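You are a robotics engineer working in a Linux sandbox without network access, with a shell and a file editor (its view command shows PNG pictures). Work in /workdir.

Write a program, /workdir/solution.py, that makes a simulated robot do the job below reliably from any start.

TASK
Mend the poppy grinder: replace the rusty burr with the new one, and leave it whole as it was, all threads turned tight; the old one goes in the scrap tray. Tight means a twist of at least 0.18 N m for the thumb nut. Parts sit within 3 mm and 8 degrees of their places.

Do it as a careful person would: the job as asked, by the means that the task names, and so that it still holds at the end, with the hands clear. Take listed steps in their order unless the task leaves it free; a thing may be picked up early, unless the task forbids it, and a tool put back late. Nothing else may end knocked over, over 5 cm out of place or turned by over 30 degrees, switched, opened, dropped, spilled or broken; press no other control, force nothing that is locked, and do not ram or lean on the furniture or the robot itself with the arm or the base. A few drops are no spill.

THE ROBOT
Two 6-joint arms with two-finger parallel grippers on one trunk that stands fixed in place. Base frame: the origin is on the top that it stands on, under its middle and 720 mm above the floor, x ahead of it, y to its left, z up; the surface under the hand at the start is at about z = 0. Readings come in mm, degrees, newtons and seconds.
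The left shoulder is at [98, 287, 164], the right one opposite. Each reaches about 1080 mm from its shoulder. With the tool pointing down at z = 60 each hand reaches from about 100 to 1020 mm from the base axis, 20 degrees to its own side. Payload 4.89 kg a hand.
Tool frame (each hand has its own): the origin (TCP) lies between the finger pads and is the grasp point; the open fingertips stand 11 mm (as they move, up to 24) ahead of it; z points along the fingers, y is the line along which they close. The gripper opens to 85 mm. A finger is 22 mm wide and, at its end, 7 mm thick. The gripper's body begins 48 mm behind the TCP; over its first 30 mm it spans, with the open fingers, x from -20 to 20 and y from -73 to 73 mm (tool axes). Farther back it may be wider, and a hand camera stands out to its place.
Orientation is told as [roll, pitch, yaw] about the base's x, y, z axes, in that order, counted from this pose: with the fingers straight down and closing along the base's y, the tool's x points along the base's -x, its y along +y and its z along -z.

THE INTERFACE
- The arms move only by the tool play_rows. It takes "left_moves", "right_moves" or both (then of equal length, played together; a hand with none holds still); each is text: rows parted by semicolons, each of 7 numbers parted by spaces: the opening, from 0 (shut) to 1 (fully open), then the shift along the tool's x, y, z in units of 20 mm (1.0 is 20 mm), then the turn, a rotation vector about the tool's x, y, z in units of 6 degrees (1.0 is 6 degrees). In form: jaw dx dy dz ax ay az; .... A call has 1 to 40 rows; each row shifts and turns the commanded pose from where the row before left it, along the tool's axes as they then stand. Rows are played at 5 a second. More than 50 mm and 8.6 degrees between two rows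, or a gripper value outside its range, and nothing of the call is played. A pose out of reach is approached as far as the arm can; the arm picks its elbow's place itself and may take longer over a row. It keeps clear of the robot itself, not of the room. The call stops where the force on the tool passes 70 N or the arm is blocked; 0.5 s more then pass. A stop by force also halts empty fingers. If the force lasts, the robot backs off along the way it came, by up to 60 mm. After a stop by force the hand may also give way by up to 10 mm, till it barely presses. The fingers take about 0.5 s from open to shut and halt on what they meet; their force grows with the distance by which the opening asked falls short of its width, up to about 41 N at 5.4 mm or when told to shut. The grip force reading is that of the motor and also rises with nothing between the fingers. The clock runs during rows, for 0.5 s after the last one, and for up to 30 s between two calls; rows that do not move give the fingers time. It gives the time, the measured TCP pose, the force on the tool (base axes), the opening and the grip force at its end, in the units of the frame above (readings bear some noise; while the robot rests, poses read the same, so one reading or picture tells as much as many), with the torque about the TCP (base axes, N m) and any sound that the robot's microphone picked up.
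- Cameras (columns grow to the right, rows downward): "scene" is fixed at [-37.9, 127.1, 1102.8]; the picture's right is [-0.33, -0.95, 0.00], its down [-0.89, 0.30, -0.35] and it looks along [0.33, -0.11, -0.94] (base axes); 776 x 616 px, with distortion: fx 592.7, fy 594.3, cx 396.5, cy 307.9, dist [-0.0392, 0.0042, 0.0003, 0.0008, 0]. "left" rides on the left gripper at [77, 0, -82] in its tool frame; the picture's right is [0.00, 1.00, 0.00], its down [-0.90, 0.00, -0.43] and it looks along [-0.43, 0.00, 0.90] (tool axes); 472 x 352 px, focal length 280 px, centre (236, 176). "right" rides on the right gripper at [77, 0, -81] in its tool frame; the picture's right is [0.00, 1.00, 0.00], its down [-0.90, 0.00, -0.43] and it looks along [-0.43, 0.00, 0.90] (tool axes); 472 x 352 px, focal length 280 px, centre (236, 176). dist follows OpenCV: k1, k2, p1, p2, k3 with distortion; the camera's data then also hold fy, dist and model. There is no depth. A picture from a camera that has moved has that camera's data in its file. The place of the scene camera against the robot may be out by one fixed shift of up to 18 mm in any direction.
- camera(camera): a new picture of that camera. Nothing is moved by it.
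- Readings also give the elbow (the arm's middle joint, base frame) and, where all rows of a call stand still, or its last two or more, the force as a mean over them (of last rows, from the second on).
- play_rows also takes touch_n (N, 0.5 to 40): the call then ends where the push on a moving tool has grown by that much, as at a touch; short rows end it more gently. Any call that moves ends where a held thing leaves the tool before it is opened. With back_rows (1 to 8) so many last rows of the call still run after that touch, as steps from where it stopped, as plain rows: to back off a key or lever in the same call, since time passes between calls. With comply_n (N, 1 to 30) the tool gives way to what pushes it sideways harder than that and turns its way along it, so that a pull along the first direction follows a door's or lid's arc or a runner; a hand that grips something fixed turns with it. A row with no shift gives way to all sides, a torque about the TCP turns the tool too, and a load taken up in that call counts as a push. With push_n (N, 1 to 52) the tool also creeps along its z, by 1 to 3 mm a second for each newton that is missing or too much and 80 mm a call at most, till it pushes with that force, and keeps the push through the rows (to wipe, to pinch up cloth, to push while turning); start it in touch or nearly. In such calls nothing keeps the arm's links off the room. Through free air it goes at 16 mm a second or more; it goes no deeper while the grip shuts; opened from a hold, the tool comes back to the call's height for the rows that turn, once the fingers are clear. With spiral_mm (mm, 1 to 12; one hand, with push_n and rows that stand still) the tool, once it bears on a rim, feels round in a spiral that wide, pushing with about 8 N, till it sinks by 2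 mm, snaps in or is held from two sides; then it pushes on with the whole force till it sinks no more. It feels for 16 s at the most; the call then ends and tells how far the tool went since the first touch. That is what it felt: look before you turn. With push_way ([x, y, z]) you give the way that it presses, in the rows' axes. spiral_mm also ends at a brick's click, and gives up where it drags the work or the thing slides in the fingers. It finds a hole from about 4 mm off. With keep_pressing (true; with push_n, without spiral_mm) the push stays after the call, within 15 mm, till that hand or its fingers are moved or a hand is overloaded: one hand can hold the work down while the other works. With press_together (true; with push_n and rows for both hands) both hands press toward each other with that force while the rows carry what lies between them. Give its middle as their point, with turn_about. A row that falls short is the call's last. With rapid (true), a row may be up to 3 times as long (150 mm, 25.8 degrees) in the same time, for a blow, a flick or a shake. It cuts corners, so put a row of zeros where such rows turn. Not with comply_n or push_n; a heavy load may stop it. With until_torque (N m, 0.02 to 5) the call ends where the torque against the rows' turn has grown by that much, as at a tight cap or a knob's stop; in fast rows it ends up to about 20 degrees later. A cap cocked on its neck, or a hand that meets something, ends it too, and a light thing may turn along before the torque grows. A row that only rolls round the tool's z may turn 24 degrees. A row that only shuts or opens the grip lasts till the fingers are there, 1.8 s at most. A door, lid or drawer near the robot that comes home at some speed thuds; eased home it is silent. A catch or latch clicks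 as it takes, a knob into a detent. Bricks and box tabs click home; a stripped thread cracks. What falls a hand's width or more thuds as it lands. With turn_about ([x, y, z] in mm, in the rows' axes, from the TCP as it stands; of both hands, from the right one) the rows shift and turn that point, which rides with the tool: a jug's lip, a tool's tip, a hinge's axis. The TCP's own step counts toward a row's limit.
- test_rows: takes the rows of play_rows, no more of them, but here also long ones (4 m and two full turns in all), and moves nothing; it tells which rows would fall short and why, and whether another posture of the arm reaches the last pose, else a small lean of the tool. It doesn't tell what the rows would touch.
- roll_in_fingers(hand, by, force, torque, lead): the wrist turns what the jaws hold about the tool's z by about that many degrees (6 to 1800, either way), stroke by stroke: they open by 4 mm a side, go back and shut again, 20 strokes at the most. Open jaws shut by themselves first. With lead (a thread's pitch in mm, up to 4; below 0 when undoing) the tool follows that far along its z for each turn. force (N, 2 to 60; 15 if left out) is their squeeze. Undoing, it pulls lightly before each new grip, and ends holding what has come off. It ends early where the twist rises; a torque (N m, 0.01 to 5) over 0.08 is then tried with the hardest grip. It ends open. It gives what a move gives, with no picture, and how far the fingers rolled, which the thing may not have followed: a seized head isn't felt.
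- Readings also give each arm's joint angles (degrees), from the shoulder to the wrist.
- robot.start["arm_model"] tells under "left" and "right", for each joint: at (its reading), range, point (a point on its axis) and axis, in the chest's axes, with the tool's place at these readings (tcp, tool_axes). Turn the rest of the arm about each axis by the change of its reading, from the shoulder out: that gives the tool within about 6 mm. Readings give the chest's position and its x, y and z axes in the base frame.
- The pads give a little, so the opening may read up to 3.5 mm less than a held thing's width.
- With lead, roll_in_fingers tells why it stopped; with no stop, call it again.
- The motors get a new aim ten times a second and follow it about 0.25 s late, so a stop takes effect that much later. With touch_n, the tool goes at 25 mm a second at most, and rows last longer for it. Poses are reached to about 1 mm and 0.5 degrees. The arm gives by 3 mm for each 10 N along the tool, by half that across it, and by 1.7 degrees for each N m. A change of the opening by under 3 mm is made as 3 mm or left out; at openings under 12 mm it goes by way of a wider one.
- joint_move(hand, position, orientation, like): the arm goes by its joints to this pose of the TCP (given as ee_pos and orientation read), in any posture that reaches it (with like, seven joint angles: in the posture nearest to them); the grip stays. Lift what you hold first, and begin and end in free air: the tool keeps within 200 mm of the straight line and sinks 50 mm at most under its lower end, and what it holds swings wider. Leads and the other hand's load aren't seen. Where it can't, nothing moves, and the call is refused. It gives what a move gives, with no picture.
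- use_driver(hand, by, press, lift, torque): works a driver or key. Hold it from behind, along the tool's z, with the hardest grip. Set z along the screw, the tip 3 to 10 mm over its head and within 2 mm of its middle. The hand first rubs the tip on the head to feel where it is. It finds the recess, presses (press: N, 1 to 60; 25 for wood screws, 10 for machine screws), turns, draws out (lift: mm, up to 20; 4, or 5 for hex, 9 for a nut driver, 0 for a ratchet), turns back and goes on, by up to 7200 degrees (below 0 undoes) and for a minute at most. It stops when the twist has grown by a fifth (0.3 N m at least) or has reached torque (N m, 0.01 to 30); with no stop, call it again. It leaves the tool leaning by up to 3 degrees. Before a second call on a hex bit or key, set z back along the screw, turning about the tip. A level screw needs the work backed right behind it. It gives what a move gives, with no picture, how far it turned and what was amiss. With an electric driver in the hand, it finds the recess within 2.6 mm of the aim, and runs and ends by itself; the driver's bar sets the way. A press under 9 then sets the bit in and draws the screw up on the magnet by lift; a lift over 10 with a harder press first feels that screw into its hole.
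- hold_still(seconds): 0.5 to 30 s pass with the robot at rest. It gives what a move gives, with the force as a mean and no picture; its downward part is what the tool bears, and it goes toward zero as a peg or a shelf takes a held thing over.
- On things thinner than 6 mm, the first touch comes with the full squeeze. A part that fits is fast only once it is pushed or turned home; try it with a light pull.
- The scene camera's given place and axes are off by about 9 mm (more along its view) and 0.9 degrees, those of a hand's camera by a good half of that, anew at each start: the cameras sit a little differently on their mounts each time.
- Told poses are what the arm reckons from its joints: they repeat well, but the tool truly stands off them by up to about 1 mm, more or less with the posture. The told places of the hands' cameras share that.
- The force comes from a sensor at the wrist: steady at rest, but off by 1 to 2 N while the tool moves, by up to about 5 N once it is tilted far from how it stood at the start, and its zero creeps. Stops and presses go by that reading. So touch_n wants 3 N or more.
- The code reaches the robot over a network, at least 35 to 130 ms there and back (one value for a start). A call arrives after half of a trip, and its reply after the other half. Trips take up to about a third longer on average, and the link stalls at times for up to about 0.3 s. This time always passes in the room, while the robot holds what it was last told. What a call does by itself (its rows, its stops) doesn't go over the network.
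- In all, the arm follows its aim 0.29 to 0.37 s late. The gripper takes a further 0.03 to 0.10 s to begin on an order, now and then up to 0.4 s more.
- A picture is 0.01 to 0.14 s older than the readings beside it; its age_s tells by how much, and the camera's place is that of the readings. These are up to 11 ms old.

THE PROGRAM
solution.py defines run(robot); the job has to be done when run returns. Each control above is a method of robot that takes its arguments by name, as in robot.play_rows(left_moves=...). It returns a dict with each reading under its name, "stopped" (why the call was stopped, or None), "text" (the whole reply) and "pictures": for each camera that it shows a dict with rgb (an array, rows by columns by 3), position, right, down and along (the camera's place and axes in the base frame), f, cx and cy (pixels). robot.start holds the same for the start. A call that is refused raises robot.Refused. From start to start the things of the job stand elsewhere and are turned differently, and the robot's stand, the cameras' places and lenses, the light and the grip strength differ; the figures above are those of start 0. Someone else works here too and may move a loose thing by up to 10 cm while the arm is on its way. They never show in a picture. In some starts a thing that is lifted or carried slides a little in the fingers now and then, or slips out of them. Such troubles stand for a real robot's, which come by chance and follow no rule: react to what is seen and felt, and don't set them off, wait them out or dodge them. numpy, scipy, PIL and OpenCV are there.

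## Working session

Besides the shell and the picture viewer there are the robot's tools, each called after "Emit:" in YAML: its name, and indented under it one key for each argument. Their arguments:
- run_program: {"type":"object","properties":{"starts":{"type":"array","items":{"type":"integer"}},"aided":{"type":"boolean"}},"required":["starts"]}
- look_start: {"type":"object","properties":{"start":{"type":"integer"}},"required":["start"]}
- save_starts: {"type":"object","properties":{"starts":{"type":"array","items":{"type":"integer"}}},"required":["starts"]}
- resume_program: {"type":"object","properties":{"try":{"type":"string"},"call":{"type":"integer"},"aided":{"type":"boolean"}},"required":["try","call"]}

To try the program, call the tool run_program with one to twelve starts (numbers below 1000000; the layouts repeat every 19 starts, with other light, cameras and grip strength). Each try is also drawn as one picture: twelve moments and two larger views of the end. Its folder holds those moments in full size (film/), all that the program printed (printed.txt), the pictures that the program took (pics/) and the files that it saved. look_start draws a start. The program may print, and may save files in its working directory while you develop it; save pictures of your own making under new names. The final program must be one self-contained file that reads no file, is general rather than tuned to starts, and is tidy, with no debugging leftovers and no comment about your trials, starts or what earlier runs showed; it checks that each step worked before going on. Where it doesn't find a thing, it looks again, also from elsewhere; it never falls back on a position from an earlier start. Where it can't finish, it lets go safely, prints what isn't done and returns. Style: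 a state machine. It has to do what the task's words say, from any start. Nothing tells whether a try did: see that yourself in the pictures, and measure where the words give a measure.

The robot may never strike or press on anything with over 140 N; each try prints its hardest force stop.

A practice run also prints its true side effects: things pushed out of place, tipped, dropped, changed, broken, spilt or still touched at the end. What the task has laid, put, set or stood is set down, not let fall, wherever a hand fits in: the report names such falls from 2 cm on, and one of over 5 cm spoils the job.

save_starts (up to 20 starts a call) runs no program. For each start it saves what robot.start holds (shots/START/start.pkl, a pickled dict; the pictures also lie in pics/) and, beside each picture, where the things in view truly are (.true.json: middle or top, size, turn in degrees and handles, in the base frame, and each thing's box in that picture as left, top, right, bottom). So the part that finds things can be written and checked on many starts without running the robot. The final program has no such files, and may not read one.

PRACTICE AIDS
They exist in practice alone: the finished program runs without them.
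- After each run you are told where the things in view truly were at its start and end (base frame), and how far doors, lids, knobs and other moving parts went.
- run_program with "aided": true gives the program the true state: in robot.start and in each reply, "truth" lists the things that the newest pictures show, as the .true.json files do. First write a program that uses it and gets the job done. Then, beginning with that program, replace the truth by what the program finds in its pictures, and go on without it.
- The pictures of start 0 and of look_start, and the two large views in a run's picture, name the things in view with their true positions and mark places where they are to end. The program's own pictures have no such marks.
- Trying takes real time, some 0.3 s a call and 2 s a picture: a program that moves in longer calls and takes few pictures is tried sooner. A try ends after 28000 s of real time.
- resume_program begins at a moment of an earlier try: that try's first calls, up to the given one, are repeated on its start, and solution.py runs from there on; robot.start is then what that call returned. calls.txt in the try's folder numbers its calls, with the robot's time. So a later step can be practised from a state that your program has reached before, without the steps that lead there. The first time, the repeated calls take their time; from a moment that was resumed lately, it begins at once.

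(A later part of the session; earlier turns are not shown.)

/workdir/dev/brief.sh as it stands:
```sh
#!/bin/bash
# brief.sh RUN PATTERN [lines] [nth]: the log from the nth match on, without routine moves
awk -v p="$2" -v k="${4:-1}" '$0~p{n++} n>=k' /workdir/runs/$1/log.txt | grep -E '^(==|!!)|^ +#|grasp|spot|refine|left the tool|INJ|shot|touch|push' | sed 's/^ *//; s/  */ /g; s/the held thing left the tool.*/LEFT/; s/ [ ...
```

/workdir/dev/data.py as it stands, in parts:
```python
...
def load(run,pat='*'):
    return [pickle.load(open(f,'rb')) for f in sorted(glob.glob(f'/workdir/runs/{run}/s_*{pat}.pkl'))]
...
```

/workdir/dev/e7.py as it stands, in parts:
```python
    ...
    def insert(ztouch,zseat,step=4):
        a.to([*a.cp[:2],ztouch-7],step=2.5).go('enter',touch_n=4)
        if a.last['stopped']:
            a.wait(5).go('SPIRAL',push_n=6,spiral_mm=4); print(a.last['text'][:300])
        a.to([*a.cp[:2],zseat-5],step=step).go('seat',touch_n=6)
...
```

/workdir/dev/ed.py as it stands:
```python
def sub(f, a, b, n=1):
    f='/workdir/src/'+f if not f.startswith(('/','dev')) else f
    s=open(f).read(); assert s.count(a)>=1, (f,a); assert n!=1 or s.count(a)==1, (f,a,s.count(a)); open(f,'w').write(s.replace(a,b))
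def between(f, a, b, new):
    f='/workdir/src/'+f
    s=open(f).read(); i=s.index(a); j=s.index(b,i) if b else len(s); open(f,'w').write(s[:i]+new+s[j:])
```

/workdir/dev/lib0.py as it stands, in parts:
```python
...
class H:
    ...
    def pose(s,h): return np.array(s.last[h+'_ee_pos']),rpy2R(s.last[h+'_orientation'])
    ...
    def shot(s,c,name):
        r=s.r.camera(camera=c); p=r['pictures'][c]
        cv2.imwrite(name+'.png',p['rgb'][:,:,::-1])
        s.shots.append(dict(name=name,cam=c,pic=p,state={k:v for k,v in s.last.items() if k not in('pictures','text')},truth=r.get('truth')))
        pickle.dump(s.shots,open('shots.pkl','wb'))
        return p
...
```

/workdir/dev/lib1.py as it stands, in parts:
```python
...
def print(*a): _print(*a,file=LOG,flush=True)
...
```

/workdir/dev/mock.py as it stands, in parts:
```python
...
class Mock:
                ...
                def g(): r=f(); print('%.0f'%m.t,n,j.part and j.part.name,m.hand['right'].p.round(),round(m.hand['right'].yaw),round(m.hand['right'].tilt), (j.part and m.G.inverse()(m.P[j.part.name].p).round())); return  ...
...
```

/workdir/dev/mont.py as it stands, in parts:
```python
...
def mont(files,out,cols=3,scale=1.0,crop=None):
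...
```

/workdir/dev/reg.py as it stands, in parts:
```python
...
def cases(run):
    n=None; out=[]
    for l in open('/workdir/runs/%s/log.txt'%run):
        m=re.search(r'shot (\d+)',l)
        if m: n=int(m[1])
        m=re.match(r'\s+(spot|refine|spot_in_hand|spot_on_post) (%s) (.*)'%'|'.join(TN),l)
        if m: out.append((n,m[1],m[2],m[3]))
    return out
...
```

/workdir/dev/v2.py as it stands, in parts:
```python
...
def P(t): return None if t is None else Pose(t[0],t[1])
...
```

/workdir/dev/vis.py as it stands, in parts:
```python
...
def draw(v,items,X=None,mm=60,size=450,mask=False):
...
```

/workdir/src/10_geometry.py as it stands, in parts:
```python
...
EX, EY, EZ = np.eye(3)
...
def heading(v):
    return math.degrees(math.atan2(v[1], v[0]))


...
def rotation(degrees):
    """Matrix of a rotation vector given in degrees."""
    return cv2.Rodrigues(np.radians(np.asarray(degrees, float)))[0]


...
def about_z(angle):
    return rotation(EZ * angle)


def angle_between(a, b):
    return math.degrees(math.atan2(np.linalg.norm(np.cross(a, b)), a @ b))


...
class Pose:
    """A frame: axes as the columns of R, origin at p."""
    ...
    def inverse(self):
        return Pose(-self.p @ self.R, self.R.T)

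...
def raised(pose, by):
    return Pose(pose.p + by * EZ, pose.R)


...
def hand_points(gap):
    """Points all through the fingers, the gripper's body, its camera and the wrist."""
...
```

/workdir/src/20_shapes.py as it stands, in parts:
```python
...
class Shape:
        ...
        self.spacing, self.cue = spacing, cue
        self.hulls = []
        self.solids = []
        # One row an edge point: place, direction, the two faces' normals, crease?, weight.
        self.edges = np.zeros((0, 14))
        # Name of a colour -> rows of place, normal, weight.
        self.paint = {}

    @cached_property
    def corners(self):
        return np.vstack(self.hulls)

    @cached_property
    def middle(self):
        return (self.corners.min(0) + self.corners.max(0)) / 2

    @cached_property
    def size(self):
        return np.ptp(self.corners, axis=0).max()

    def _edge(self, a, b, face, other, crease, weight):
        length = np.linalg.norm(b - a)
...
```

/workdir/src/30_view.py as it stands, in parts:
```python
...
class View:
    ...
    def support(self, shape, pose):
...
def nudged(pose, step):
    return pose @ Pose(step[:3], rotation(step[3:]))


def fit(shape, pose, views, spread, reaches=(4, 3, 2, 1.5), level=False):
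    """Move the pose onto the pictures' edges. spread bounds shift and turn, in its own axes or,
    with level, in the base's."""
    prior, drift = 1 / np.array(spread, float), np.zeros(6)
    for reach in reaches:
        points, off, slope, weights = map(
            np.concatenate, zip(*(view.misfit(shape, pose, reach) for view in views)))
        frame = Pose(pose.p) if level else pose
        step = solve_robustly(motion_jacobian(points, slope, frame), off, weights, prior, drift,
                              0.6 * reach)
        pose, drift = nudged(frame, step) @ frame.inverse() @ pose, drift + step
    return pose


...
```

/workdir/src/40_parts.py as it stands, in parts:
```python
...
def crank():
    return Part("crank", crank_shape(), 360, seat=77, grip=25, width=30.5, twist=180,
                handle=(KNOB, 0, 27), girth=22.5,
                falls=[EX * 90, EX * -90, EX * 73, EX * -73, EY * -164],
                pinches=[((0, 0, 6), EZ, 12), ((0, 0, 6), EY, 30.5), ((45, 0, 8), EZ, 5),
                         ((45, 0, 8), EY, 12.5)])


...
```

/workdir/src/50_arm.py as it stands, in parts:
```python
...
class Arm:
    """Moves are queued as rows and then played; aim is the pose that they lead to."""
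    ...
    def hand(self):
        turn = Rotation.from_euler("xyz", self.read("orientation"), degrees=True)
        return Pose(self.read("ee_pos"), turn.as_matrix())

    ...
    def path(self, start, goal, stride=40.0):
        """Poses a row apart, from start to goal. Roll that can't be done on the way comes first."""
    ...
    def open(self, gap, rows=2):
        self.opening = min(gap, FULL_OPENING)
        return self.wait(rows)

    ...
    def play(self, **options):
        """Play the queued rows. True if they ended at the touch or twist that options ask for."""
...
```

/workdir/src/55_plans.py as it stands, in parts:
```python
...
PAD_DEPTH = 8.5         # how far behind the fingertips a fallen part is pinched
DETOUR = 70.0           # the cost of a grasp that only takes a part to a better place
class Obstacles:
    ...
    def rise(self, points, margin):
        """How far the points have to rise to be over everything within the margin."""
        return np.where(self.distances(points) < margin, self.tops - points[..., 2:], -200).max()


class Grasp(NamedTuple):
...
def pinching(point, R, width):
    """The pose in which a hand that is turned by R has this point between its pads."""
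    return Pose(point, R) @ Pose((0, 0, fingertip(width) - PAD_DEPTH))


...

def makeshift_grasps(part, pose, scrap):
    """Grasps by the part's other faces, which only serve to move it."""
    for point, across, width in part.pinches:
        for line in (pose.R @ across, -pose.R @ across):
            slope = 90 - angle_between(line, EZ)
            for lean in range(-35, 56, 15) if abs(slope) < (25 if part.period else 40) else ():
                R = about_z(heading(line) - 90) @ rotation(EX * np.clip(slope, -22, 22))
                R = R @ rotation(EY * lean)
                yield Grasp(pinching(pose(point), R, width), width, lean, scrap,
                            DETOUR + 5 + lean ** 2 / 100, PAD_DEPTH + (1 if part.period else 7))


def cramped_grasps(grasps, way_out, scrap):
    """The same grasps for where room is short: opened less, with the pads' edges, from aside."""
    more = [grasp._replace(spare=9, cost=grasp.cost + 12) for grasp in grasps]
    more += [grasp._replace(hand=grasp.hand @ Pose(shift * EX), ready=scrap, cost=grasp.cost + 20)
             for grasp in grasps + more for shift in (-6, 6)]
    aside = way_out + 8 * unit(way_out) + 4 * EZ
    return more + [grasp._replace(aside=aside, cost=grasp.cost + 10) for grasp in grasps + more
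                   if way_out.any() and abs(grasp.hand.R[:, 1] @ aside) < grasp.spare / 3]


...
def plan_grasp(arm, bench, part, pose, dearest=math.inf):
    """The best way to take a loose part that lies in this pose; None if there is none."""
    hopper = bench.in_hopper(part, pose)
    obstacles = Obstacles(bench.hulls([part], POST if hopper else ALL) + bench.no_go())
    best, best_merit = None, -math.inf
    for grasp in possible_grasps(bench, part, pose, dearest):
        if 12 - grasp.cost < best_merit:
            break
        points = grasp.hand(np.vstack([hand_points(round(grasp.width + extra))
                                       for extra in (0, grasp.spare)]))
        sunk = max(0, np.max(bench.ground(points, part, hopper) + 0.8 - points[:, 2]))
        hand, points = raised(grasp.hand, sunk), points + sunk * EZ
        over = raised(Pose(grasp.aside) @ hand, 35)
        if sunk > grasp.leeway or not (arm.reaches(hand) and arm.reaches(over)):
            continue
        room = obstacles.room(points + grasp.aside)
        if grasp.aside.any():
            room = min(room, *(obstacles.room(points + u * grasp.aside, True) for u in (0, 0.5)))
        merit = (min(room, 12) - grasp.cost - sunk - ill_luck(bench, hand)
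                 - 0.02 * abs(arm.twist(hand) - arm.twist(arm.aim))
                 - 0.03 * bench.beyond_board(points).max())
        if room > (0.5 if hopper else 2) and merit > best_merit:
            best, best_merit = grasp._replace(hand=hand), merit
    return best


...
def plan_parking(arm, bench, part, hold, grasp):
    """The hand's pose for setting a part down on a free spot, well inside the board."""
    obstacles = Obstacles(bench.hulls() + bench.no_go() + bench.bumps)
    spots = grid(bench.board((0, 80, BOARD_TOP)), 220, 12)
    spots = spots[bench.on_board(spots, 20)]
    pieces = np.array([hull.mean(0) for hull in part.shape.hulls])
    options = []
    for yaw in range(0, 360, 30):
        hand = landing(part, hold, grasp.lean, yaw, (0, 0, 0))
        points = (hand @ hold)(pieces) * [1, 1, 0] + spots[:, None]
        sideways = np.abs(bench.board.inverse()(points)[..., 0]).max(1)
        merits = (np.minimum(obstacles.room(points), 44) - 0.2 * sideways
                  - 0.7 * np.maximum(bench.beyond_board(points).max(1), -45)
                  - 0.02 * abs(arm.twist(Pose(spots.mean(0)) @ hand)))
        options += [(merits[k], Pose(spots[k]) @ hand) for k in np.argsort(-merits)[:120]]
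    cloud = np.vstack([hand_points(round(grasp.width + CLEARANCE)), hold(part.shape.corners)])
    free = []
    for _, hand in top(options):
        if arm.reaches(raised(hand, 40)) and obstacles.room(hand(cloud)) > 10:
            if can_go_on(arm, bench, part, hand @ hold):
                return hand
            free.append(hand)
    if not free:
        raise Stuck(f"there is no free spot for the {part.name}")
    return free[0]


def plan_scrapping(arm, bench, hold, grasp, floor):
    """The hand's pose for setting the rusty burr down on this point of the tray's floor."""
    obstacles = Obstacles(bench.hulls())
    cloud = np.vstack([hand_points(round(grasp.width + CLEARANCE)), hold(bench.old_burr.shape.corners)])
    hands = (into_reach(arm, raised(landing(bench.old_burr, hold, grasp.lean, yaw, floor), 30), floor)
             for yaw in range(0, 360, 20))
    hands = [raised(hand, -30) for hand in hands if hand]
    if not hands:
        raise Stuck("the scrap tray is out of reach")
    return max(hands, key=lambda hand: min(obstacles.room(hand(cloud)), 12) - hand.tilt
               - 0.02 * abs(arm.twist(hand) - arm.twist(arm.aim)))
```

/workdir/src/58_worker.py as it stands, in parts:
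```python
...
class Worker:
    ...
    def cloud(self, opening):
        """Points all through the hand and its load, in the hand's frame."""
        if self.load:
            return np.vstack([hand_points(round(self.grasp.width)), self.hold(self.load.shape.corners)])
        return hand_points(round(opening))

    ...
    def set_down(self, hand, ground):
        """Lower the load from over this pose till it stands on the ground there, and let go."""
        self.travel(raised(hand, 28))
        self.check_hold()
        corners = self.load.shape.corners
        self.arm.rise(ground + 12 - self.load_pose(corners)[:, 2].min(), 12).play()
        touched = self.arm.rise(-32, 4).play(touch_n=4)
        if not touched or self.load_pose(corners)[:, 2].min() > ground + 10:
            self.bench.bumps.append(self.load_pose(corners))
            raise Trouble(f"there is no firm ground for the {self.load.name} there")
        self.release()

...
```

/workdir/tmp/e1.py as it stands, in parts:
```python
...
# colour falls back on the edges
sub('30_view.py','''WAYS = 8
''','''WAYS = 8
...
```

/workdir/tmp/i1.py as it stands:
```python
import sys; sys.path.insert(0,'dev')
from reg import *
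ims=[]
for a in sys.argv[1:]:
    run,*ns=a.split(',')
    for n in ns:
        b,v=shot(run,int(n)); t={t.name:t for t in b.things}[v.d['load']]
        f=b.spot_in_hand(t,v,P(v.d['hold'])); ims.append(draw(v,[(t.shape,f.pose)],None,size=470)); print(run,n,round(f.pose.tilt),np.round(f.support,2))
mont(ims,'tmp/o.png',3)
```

```bash
cd /workdir && python3 tmp/i1.py 015_start206,42,43 015_start210,27,30; dev/brief.sh 015_start206 "== fetch crank" 16
```

```text
015_start206 42 17 [0.19 0.83 0.67]
015_start206 43 34 [0.2  0.56 0.96]
015_start210 27 1 [0.6  0.99 0.66]
015_start210 30 19 [0.59 0.93 0.62]
== fetch crank
[35] spot crank 351.4 65.8 25.3 yaw -115.8 tilt 56.5 s 0.80 e 0.76 c 1.00 v 1.00
[36] refine crank 351.6 66.3 24.9 yaw -116.2 tilt 56.4 s 0.80 e 0.77 c 1.00 v 0.98
grasp crank w 22 lean 5->51 cost 38 spare 20 aside 0.0 0.0 0.0
152 296.1 r7 296.3 -3.5 50.9 | 0.4 -4.8 -19.5 | F 0.4 -0.4 0.3 | Tz 0.01 | g 42.8 touch_n=7 
[37] spot_in_hand crank 351.4 66.9 39.6 yaw -116.2 tilt 56.9 s 0.68 e 0.69 c 0.76 v 0.59
== put_aside crank
[38] spot_in_hand crank 202.4 229.2 41.8 yaw -66.2 tilt 0.9 s 0.78 e 0.73 c 0.94 v 0.58
159 307.4 r8 250.5 159.6 51.4 | 0.4 51.3 30.4 | F -1.2 1.7 2.2 | Tz 0.24 | g 23.1 touch_n=4 the force on the tool changed by as much 
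[39] spot crank 202.2 229.2 12.1 yaw -66.4 tilt 0.0 s 0.86 e 0.77 c 1.00 v 1.00
== fetch crank
[40] spot crank 202.2 229.2 12.1 yaw -66.4 tilt 0.0 s 0.86 e 0.77 c 1.00 v 1.00
[41] refine crank 202.1 229.1 12.1 yaw -66.4 tilt 0.0 s 0.85 e 0.77 c 0.98 v 1.00
169 321.3 r7 202.1 229.6 37.1 | 0.1 0.0 113.6 | F 0.4 -0.1 0.2 | Tz 0.01 | g 50.4 touch_n=7 
[42] spot_in_hand crank 202.9 227.4 22.8 yaw -67.1 tilt 17.4 s 0.38 e 0.19 c 0.83 v 0.67
== mount crank
```

View /workdir/tmp/o.png

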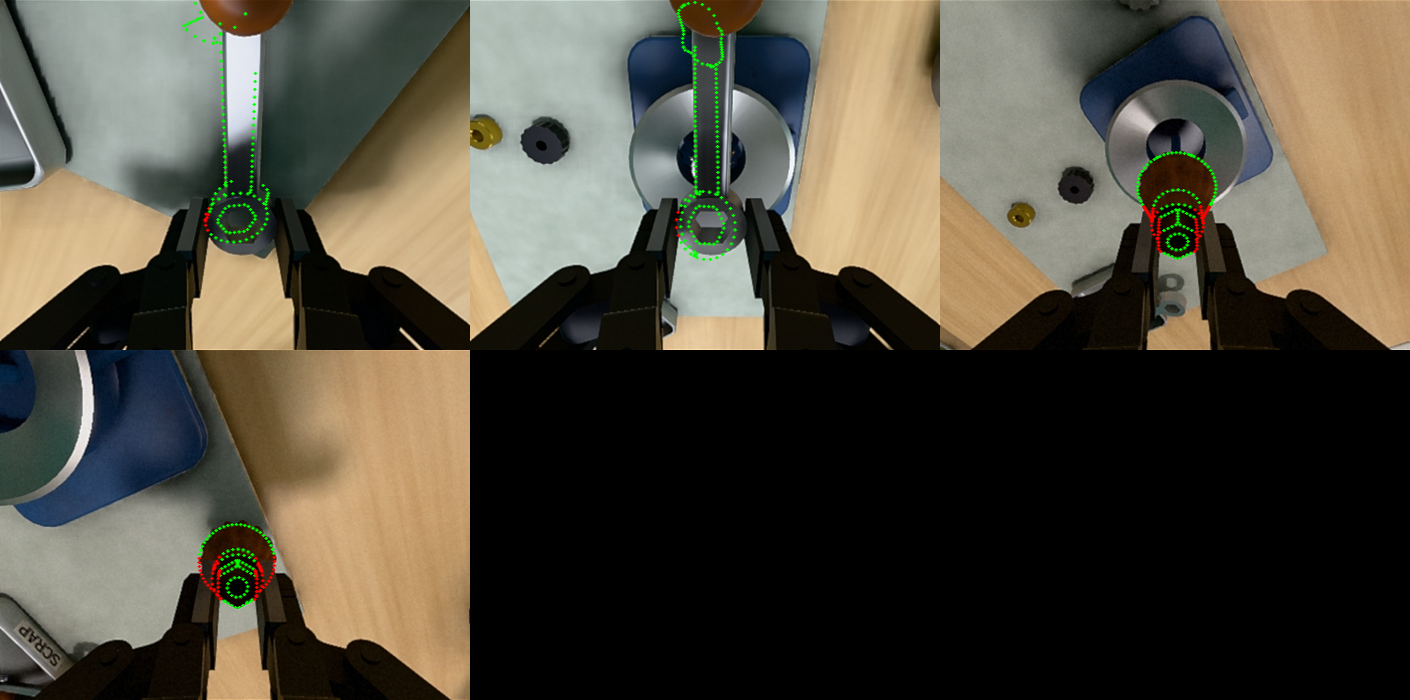

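```bash
cd /workdir && python3 - <<'E'
import sys; sys.path.insert(0,'dev')
from reg import *
ims=[]
for n in (15,42,43):
    b,v=shot('015_start206',n); t=b.crank; p=v.hand@P(v.d['hold'])
    print(n,(v.hand.inverse()@v.told).p.round(2),P(v.d['hold']).p.round(1),P(v.d['hold']).yaw,v.d['gap'],np.round(v.support(t.shape,p),2))
    ims.append(draw(v,[(t.shape,p)],p((35,0,8)),50,520))
mont(ims,'tmp/o.png',3)
E
grep -n -A14 "== mount crank" runs/015_start206/log.txt | cut -c1-150
```

```text
15 [-78.73   1.08  82.84] [ -0.8   0.3 -21.8] -180.0 31.2 [0.54 0.7  0.67]
42 [-78.71   0.84  82.74] [  0.   0. -25.] -180.0 31.2 [0.53 0.94 0.68]
43 [-78.78   0.99  82.76] [  0.   0. -25.] -180.0 31.2 [0.51 0.94 0.68]
253:== mount crank
254-173 327.4 r12 227.9 36.2 150.7 | 0.0 0.1 84.0 | F 0.5 -0.4 -0.2 | Tz 0.0 | g 31.2    
255-174   shot 43
256-       spot_in_hand crank 230.1 46.3 119.7 yaw -92.7 tilt 34.4 s 0.26 e 0.20 c 0.56 v 0.96  0.1s
257-175 328.9 r3  227.9 36.1 144.1 | 0.0 0.1 84.0 | F 0.4 0.0 -0.2 | Tz 0.0 | g 31.2    
258-176 330.2 r3  227.3 35.4 143.8 | 0.0 0.1 84.0 | F 0.5 -0.5 -0.4 | Tz 0.01 | g 31.2    
259-177 334.1 r16 227.5 35.7 102.2 | 0.0 0.1 84.0 | F 0.8 -0.2 0.8 | Tz 0.0 | g 31.2 touch_n=5 the force on the tool changed by as much  
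260-178 336.0 r5  227.2 35.5 137.8 | 0.0 0.0 84.0 | F 0.3 -0.6 -0.1 | Tz -0.01 | g 50.4    
261-179 337.5 r4  227.2 35.4 160.1 | 0.0 0.1 84.0 | F -0.1 0.1 -0.3 | Tz -0.02 | g 50.4    
262-180   shot 44
263-       spot_on_post crank 227.2 35.0 80.0 yaw -95.7 tilt 2.4 s 0.79 e 0.66 c 0.99 v 0.85  0.1s
264-== fetch collar
265-181 340.1 r8  409.9 9.9 103.2 | 0.0 0.1 84.0 | F 0.2 -0.1 0.2 | Tz 0.0 | g 85.2    
266-182   shot 45
267-       spot collar 410.7 10.9 12.0 yaw -0.0 tilt 0.0 s 0.64 e 0.73 c 0.50 v 1.00  0.5s
```

View /workdir/tmp/o.png

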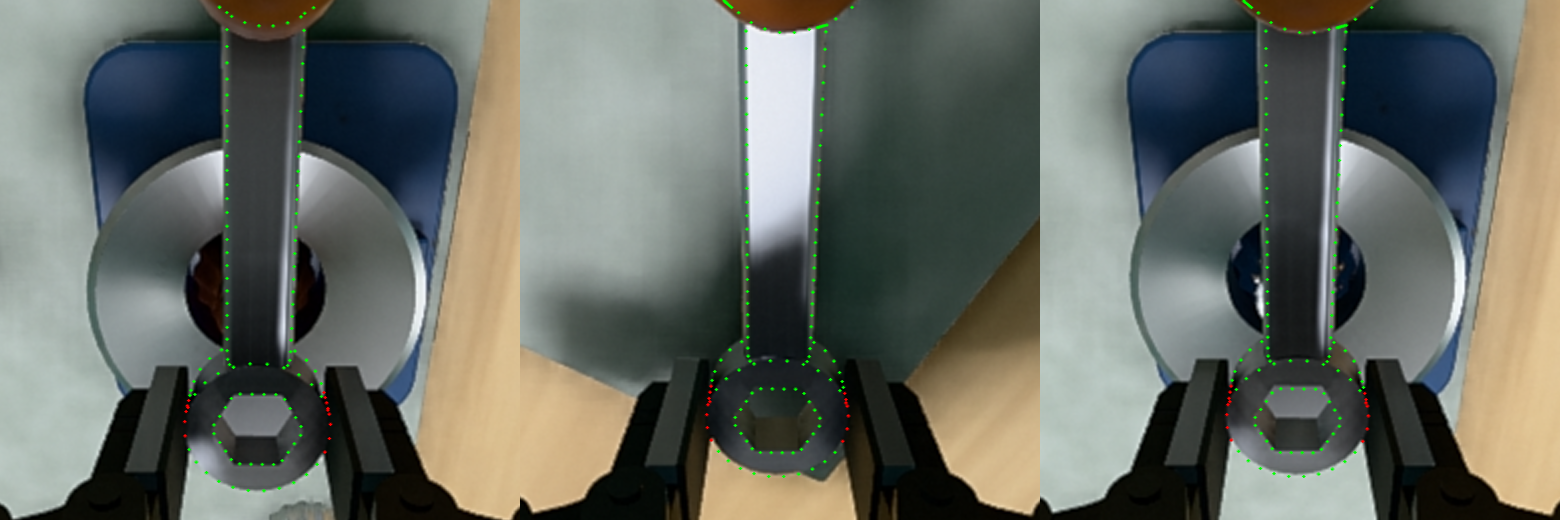

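```bash
cd /workdir && python3 - <<'E'
import sys; sys.path.insert(0,'dev')
from reg import *
from ed import *
for run,ns in (('015_start206',(15,20,24,37,38,42)),('015_start210',(16,19,21,22,25))):
  for n in ns:
    b,v=shot(run,n); R=v.d['hold'][1]; print(run,n,np.abs(R@R.T-np.eye(3)).max())
sub('30_view.py','''        pose, drift = nudged(frame, step) @ frame.inverse() @ pose, drift + step
''','''        pose, drift = Pose(frame(step[:3]), rotation(frame.R @ step[3:]) @ pose.R), drift + step
''')
E
grep -n "inverse()" src/*.py | grep "@" | cut -c1-150
```

```text
015_start206 15 5.995204332975845e-14
015_start206 20 0.0002055710211611439
015_start206 24 0.016537114091862315
015_start206 37 1.5229616697753912e-06
015_start206 38 0.00012346348535730023
015_start206 42 0.006305431561938191
015_start210 16 1.0047518372857667e-12
015_start210 19 5.338973101398636e-07
015_start210 21 0.0035077515597354836
015_start210 22 0.0035077515597354836
015_start210 25 0.0035077515597354836
src/45_world.py:116:        outside = self.board.inverse()(points) @ self.stand[:, :3].T + self.stand[:, 3]
src/45_world.py:251:            poses = [view.hand @ pinch @ Pose(R=rotation(EY * swing)) @ pinch.inverse() @ expected
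src/50_arm.py:109:            step = self.aim.inverse() @ pose
src/50_arm.py:167:        drift = self.aim.inverse() @ self.hand
src/55_plans.py:190:    return Pose(place) @ rest @ hold.inverse()
src/58_worker.py:142:        return bench.grinder @ last.inverse()
src/58_worker.py:183:        self.load, self.grasp, self.hold = part, grasp, grasp.hand.inverse() @ part.pose
src/58_worker.py:192:            self.hold = self.arm.hand.inverse() @ found.pose
src/60_job.py:265:        return standing(point, yaw) @ hold.inverse()
```

```bash
cd /workdir && python3 - <<'E'
import sys; sys.path.insert(0,'dev')
from ed import *
sub('20_shapes.py','''    @cached_property
    def middle(self):''','''    @cached_property
    def points(self):
        return np.vstack([self.corners, self.edges[::3, :3]])

    @cached_property
    def middle(self):''')
sub('55_plans.py','hold(part.shape.corners)])','hold(part.shape.points)])')
sub('55_plans.py','hold(bench.old_burr.shape.corners)])','hold(bench.old_burr.shape.points)])')
sub('58_worker.py','self.hold(self.load.shape.corners)])','self.hold(self.load.shape.points)])')
sub('58_worker.py','''        touched = self.arm.rise(-32, 4).play(touch_n=4)
''','''        fingertips = self.arm.aim(hand_points(round(self.grasp.width)))[:, 2].min()
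        touched = self.arm.rise(ground - 16 - fingertips, 4).play(touch_n=4)
''')
E
(BAD=1 python3 dev/reg.py '012_*' '013_*' '014_*' > tmp/c.txt &  python3 dev/reg2.py far,spot_on_post '012_*' '013_*' '014_*' > tmp/d2.txt; wait); tail -5 tmp/c.txt; cat tmp/d2.txt; python3 dev/mock.py | grep -E "^Done|^Not" | cut -c1-30
```

```text
rusty burr 10 ok 10 median err 0.92 edges 0.63 score 0.74 min 0.65 cpu 0.7
new burr 49 ok 47 median err 0.76 edges 0.62 score 0.71 min -0.12 cpu 0.7
crank 103 ok 96 median err 1.43 edges 0.73 score 0.76 min -0.27 cpu 1.2
collar 53 ok 49 median err 0.95 edges 0.72 score 0.78 min 0.35 cpu 0.2
thumb nut 58 ok 55 median err 0.77 edges 0.68 score 0.74 min -0.21 cpu 0.4
grinder 36/36; overview new burr 36/36; overview scrap tray 16/16; spot collar 10/17; spot crank 37/37; spot new burr 20/26; spot rusty burr 6/11; spot thumb nut 10/30; spot_on_post off collar 40/40; spot_on_post off crank 68/69; spot_on_post off new burr 20/20; spot_on_post off rusty burr 12/12; spot_on_post off thumb nut 40/40; spot_on_post on collar 26/26; spot_on_post on crank 103/131; spot_on_post on new burr 23/25; spot_on_post on rusty burr 1/1; spot_on_post on thumb nut 20/20; 
Done: the new burr is in, the 
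Done: the new burr is in, the 
Done: the new burr is in, the 
Done: the new burr is in, the 
```

```bash
cd /workdir && dev/brief.sh 015_start210 "== fetch crank" 14; python3 - <<'E'
import sys; sys.path.insert(0,'dev')
from reg import *
import re
ns=[n for n,k,name,_ in cases('015_start210') if k=='refine' and name=='crank'][:1]
ims=[]
for n in (ns[0]-1,ns[0]):
    b,v=shot('015_start210',n); ims.append(draw(v,[(b.crank.shape,b.crank.pose)],b.crank.last_place,100,520))
mont(ims,'tmp/o.png',2)
E
```

```text
== fetch crank
[47] spot crank 434.9 273.6 37.7 yaw -14.3 tilt 43.0 s 0.76 e 0.68 c 0.98 v 0.97
[48] refine crank 435.6 271.5 41.2 yaw -10.9 tilt 43.6 s 0.80 e 0.74 c 0.99 v 0.99
!! FETCH: there is no way to grip the crank where it lies
== recover crank
== fetch crank
[49] spot crank 435.5 271.4 40.0 yaw -11.0 tilt 43.3 s 0.80 e 0.74 c 1.00 v 1.00
[50] refine crank 435.3 271.3 41.4 yaw -10.6 tilt 43.7 s 0.79 e 0.73 c 0.99 v 1.00
!! FETCH: there is no way to grip the crank where it lies
== recover crank
== fetch crank
[51] spot crank 434.9 272.8 38.4 yaw -12.4 tilt 42.6 s 0.80 e 0.74 c 1.00 v 1.00
[52] refine crank 435.5 271.4 41.3 yaw -10.8 tilt 43.7 s 0.80 e 0.73 c 1.00 v 1.00
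!! FETCH: there is no way to grip the crank where it lies
```

View /workdir/tmp/o.png

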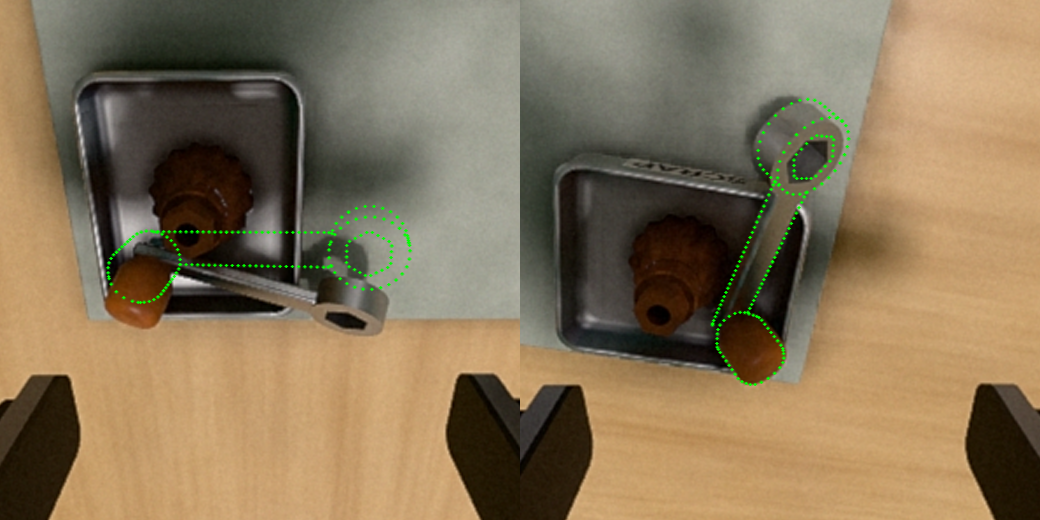

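```bash
cd /workdir && python3 - <<'E'
import sys; sys.path.insert(0,'dev')
from ed import *
between('55_plans.py','def makeshift_grasps','def cramped_grasps','''def makeshift_grasps(part, pose, scrap):
    """Grasps by the part's other faces, which only serve to move it."""
    for point, across, width in part.pinches:
        for line in (pose.R @ across, -pose.R @ across):
            slope = 90 - angle_between(line, EZ)
            cant = np.clip(slope, -22, 22)
            for lean in range(-35, 56, 15) if abs(slope) < (48 if width < 20 else 25) else ():
                R = about_z(heading(line) - 90) @ rotation(EX * cant) @ rotation(EY * lean)
                yield Grasp(pinching(pose(point), R, width), width, lean, scrap,
                            DETOUR + 5 + lean ** 2 / 100 + abs(slope - cant) / 2,
                            PAD_DEPTH + (1 if part.period else 7))


''')
sub('55_plans.py','''        hand, points = raised(grasp.hand, sunk), points + sunk * EZ
''','''        overlap = obstacles.rise(points, 2) + 1.5
        if sunk < overlap < PAD_DEPTH - 3 and grasp.cost:
            sunk = overlap
        hand, points = raised(grasp.hand, sunk), points + sunk * EZ
''')
E
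python3 - <<'E'
import sys; sys.path.insert(0,'dev')
from reg import *
class R: start=pickle.load(open('shots/1/start.pkl','rb'))
b,v=shot('015_start210',49); a=Arm(R,'right',b); g=plan_grasp(a,b,b.crank,b.crank.pose); print(g.hand.p,g.hand.tilt,g[1:])
h=plan_parking(a,b,b.crank,g.hand.inverse()@b.crank.pose,g); print(h.p,h.tilt)
E
python3 tmp/g1.py 1 150 v | grep -c axis; cp -r src tmp/src_016; dev/build.sh dev/wrap.py dev/inject.py dev/plan_any.py
```

```text
[433.55483564 270.8253977   59.811353  ] 22.533497780344536 (12, -5, False, np.float64(87.4460242578894), 9.5, 20.0, array([0., 0., 0.]))
[401.4382037   21.75634047  64.0013671 ] 5.000000000418354
13
2329 solution.py
```

```bash
cd /workdir && python3 tmp/g1.py 1 150 v | grep axis
```

```text
crank t90 0 [ 18. -44.  41.] axis 95
new burr t105 14 [ -43. -122.   16.] axis -39
new burr t105 14 [ -42. -123.   16.] axis 99
collar t90 10 [58.  2. 38.] axis -131
collar t0 14 [ -36. -106.    6.] axis 0
new burr t0 0 [ 39. -42.  50.] axis 0
collar t90 14 [-10. -99.  12.] axis -133
collar t0 10 [-41. -37.  32.] axis 0
thumb nut t0 0 [-53. -15.  34.] axis 0
new burr t105 14 [ 0. 85. 28.] axis -41
thumb nut t180 14 [ 45. -45.  34.] axis -142
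new burr t105 10 [-41.  37.  42.] axis 37
thumb nut t90 14 [-21. -59.  42.] axis 106
```

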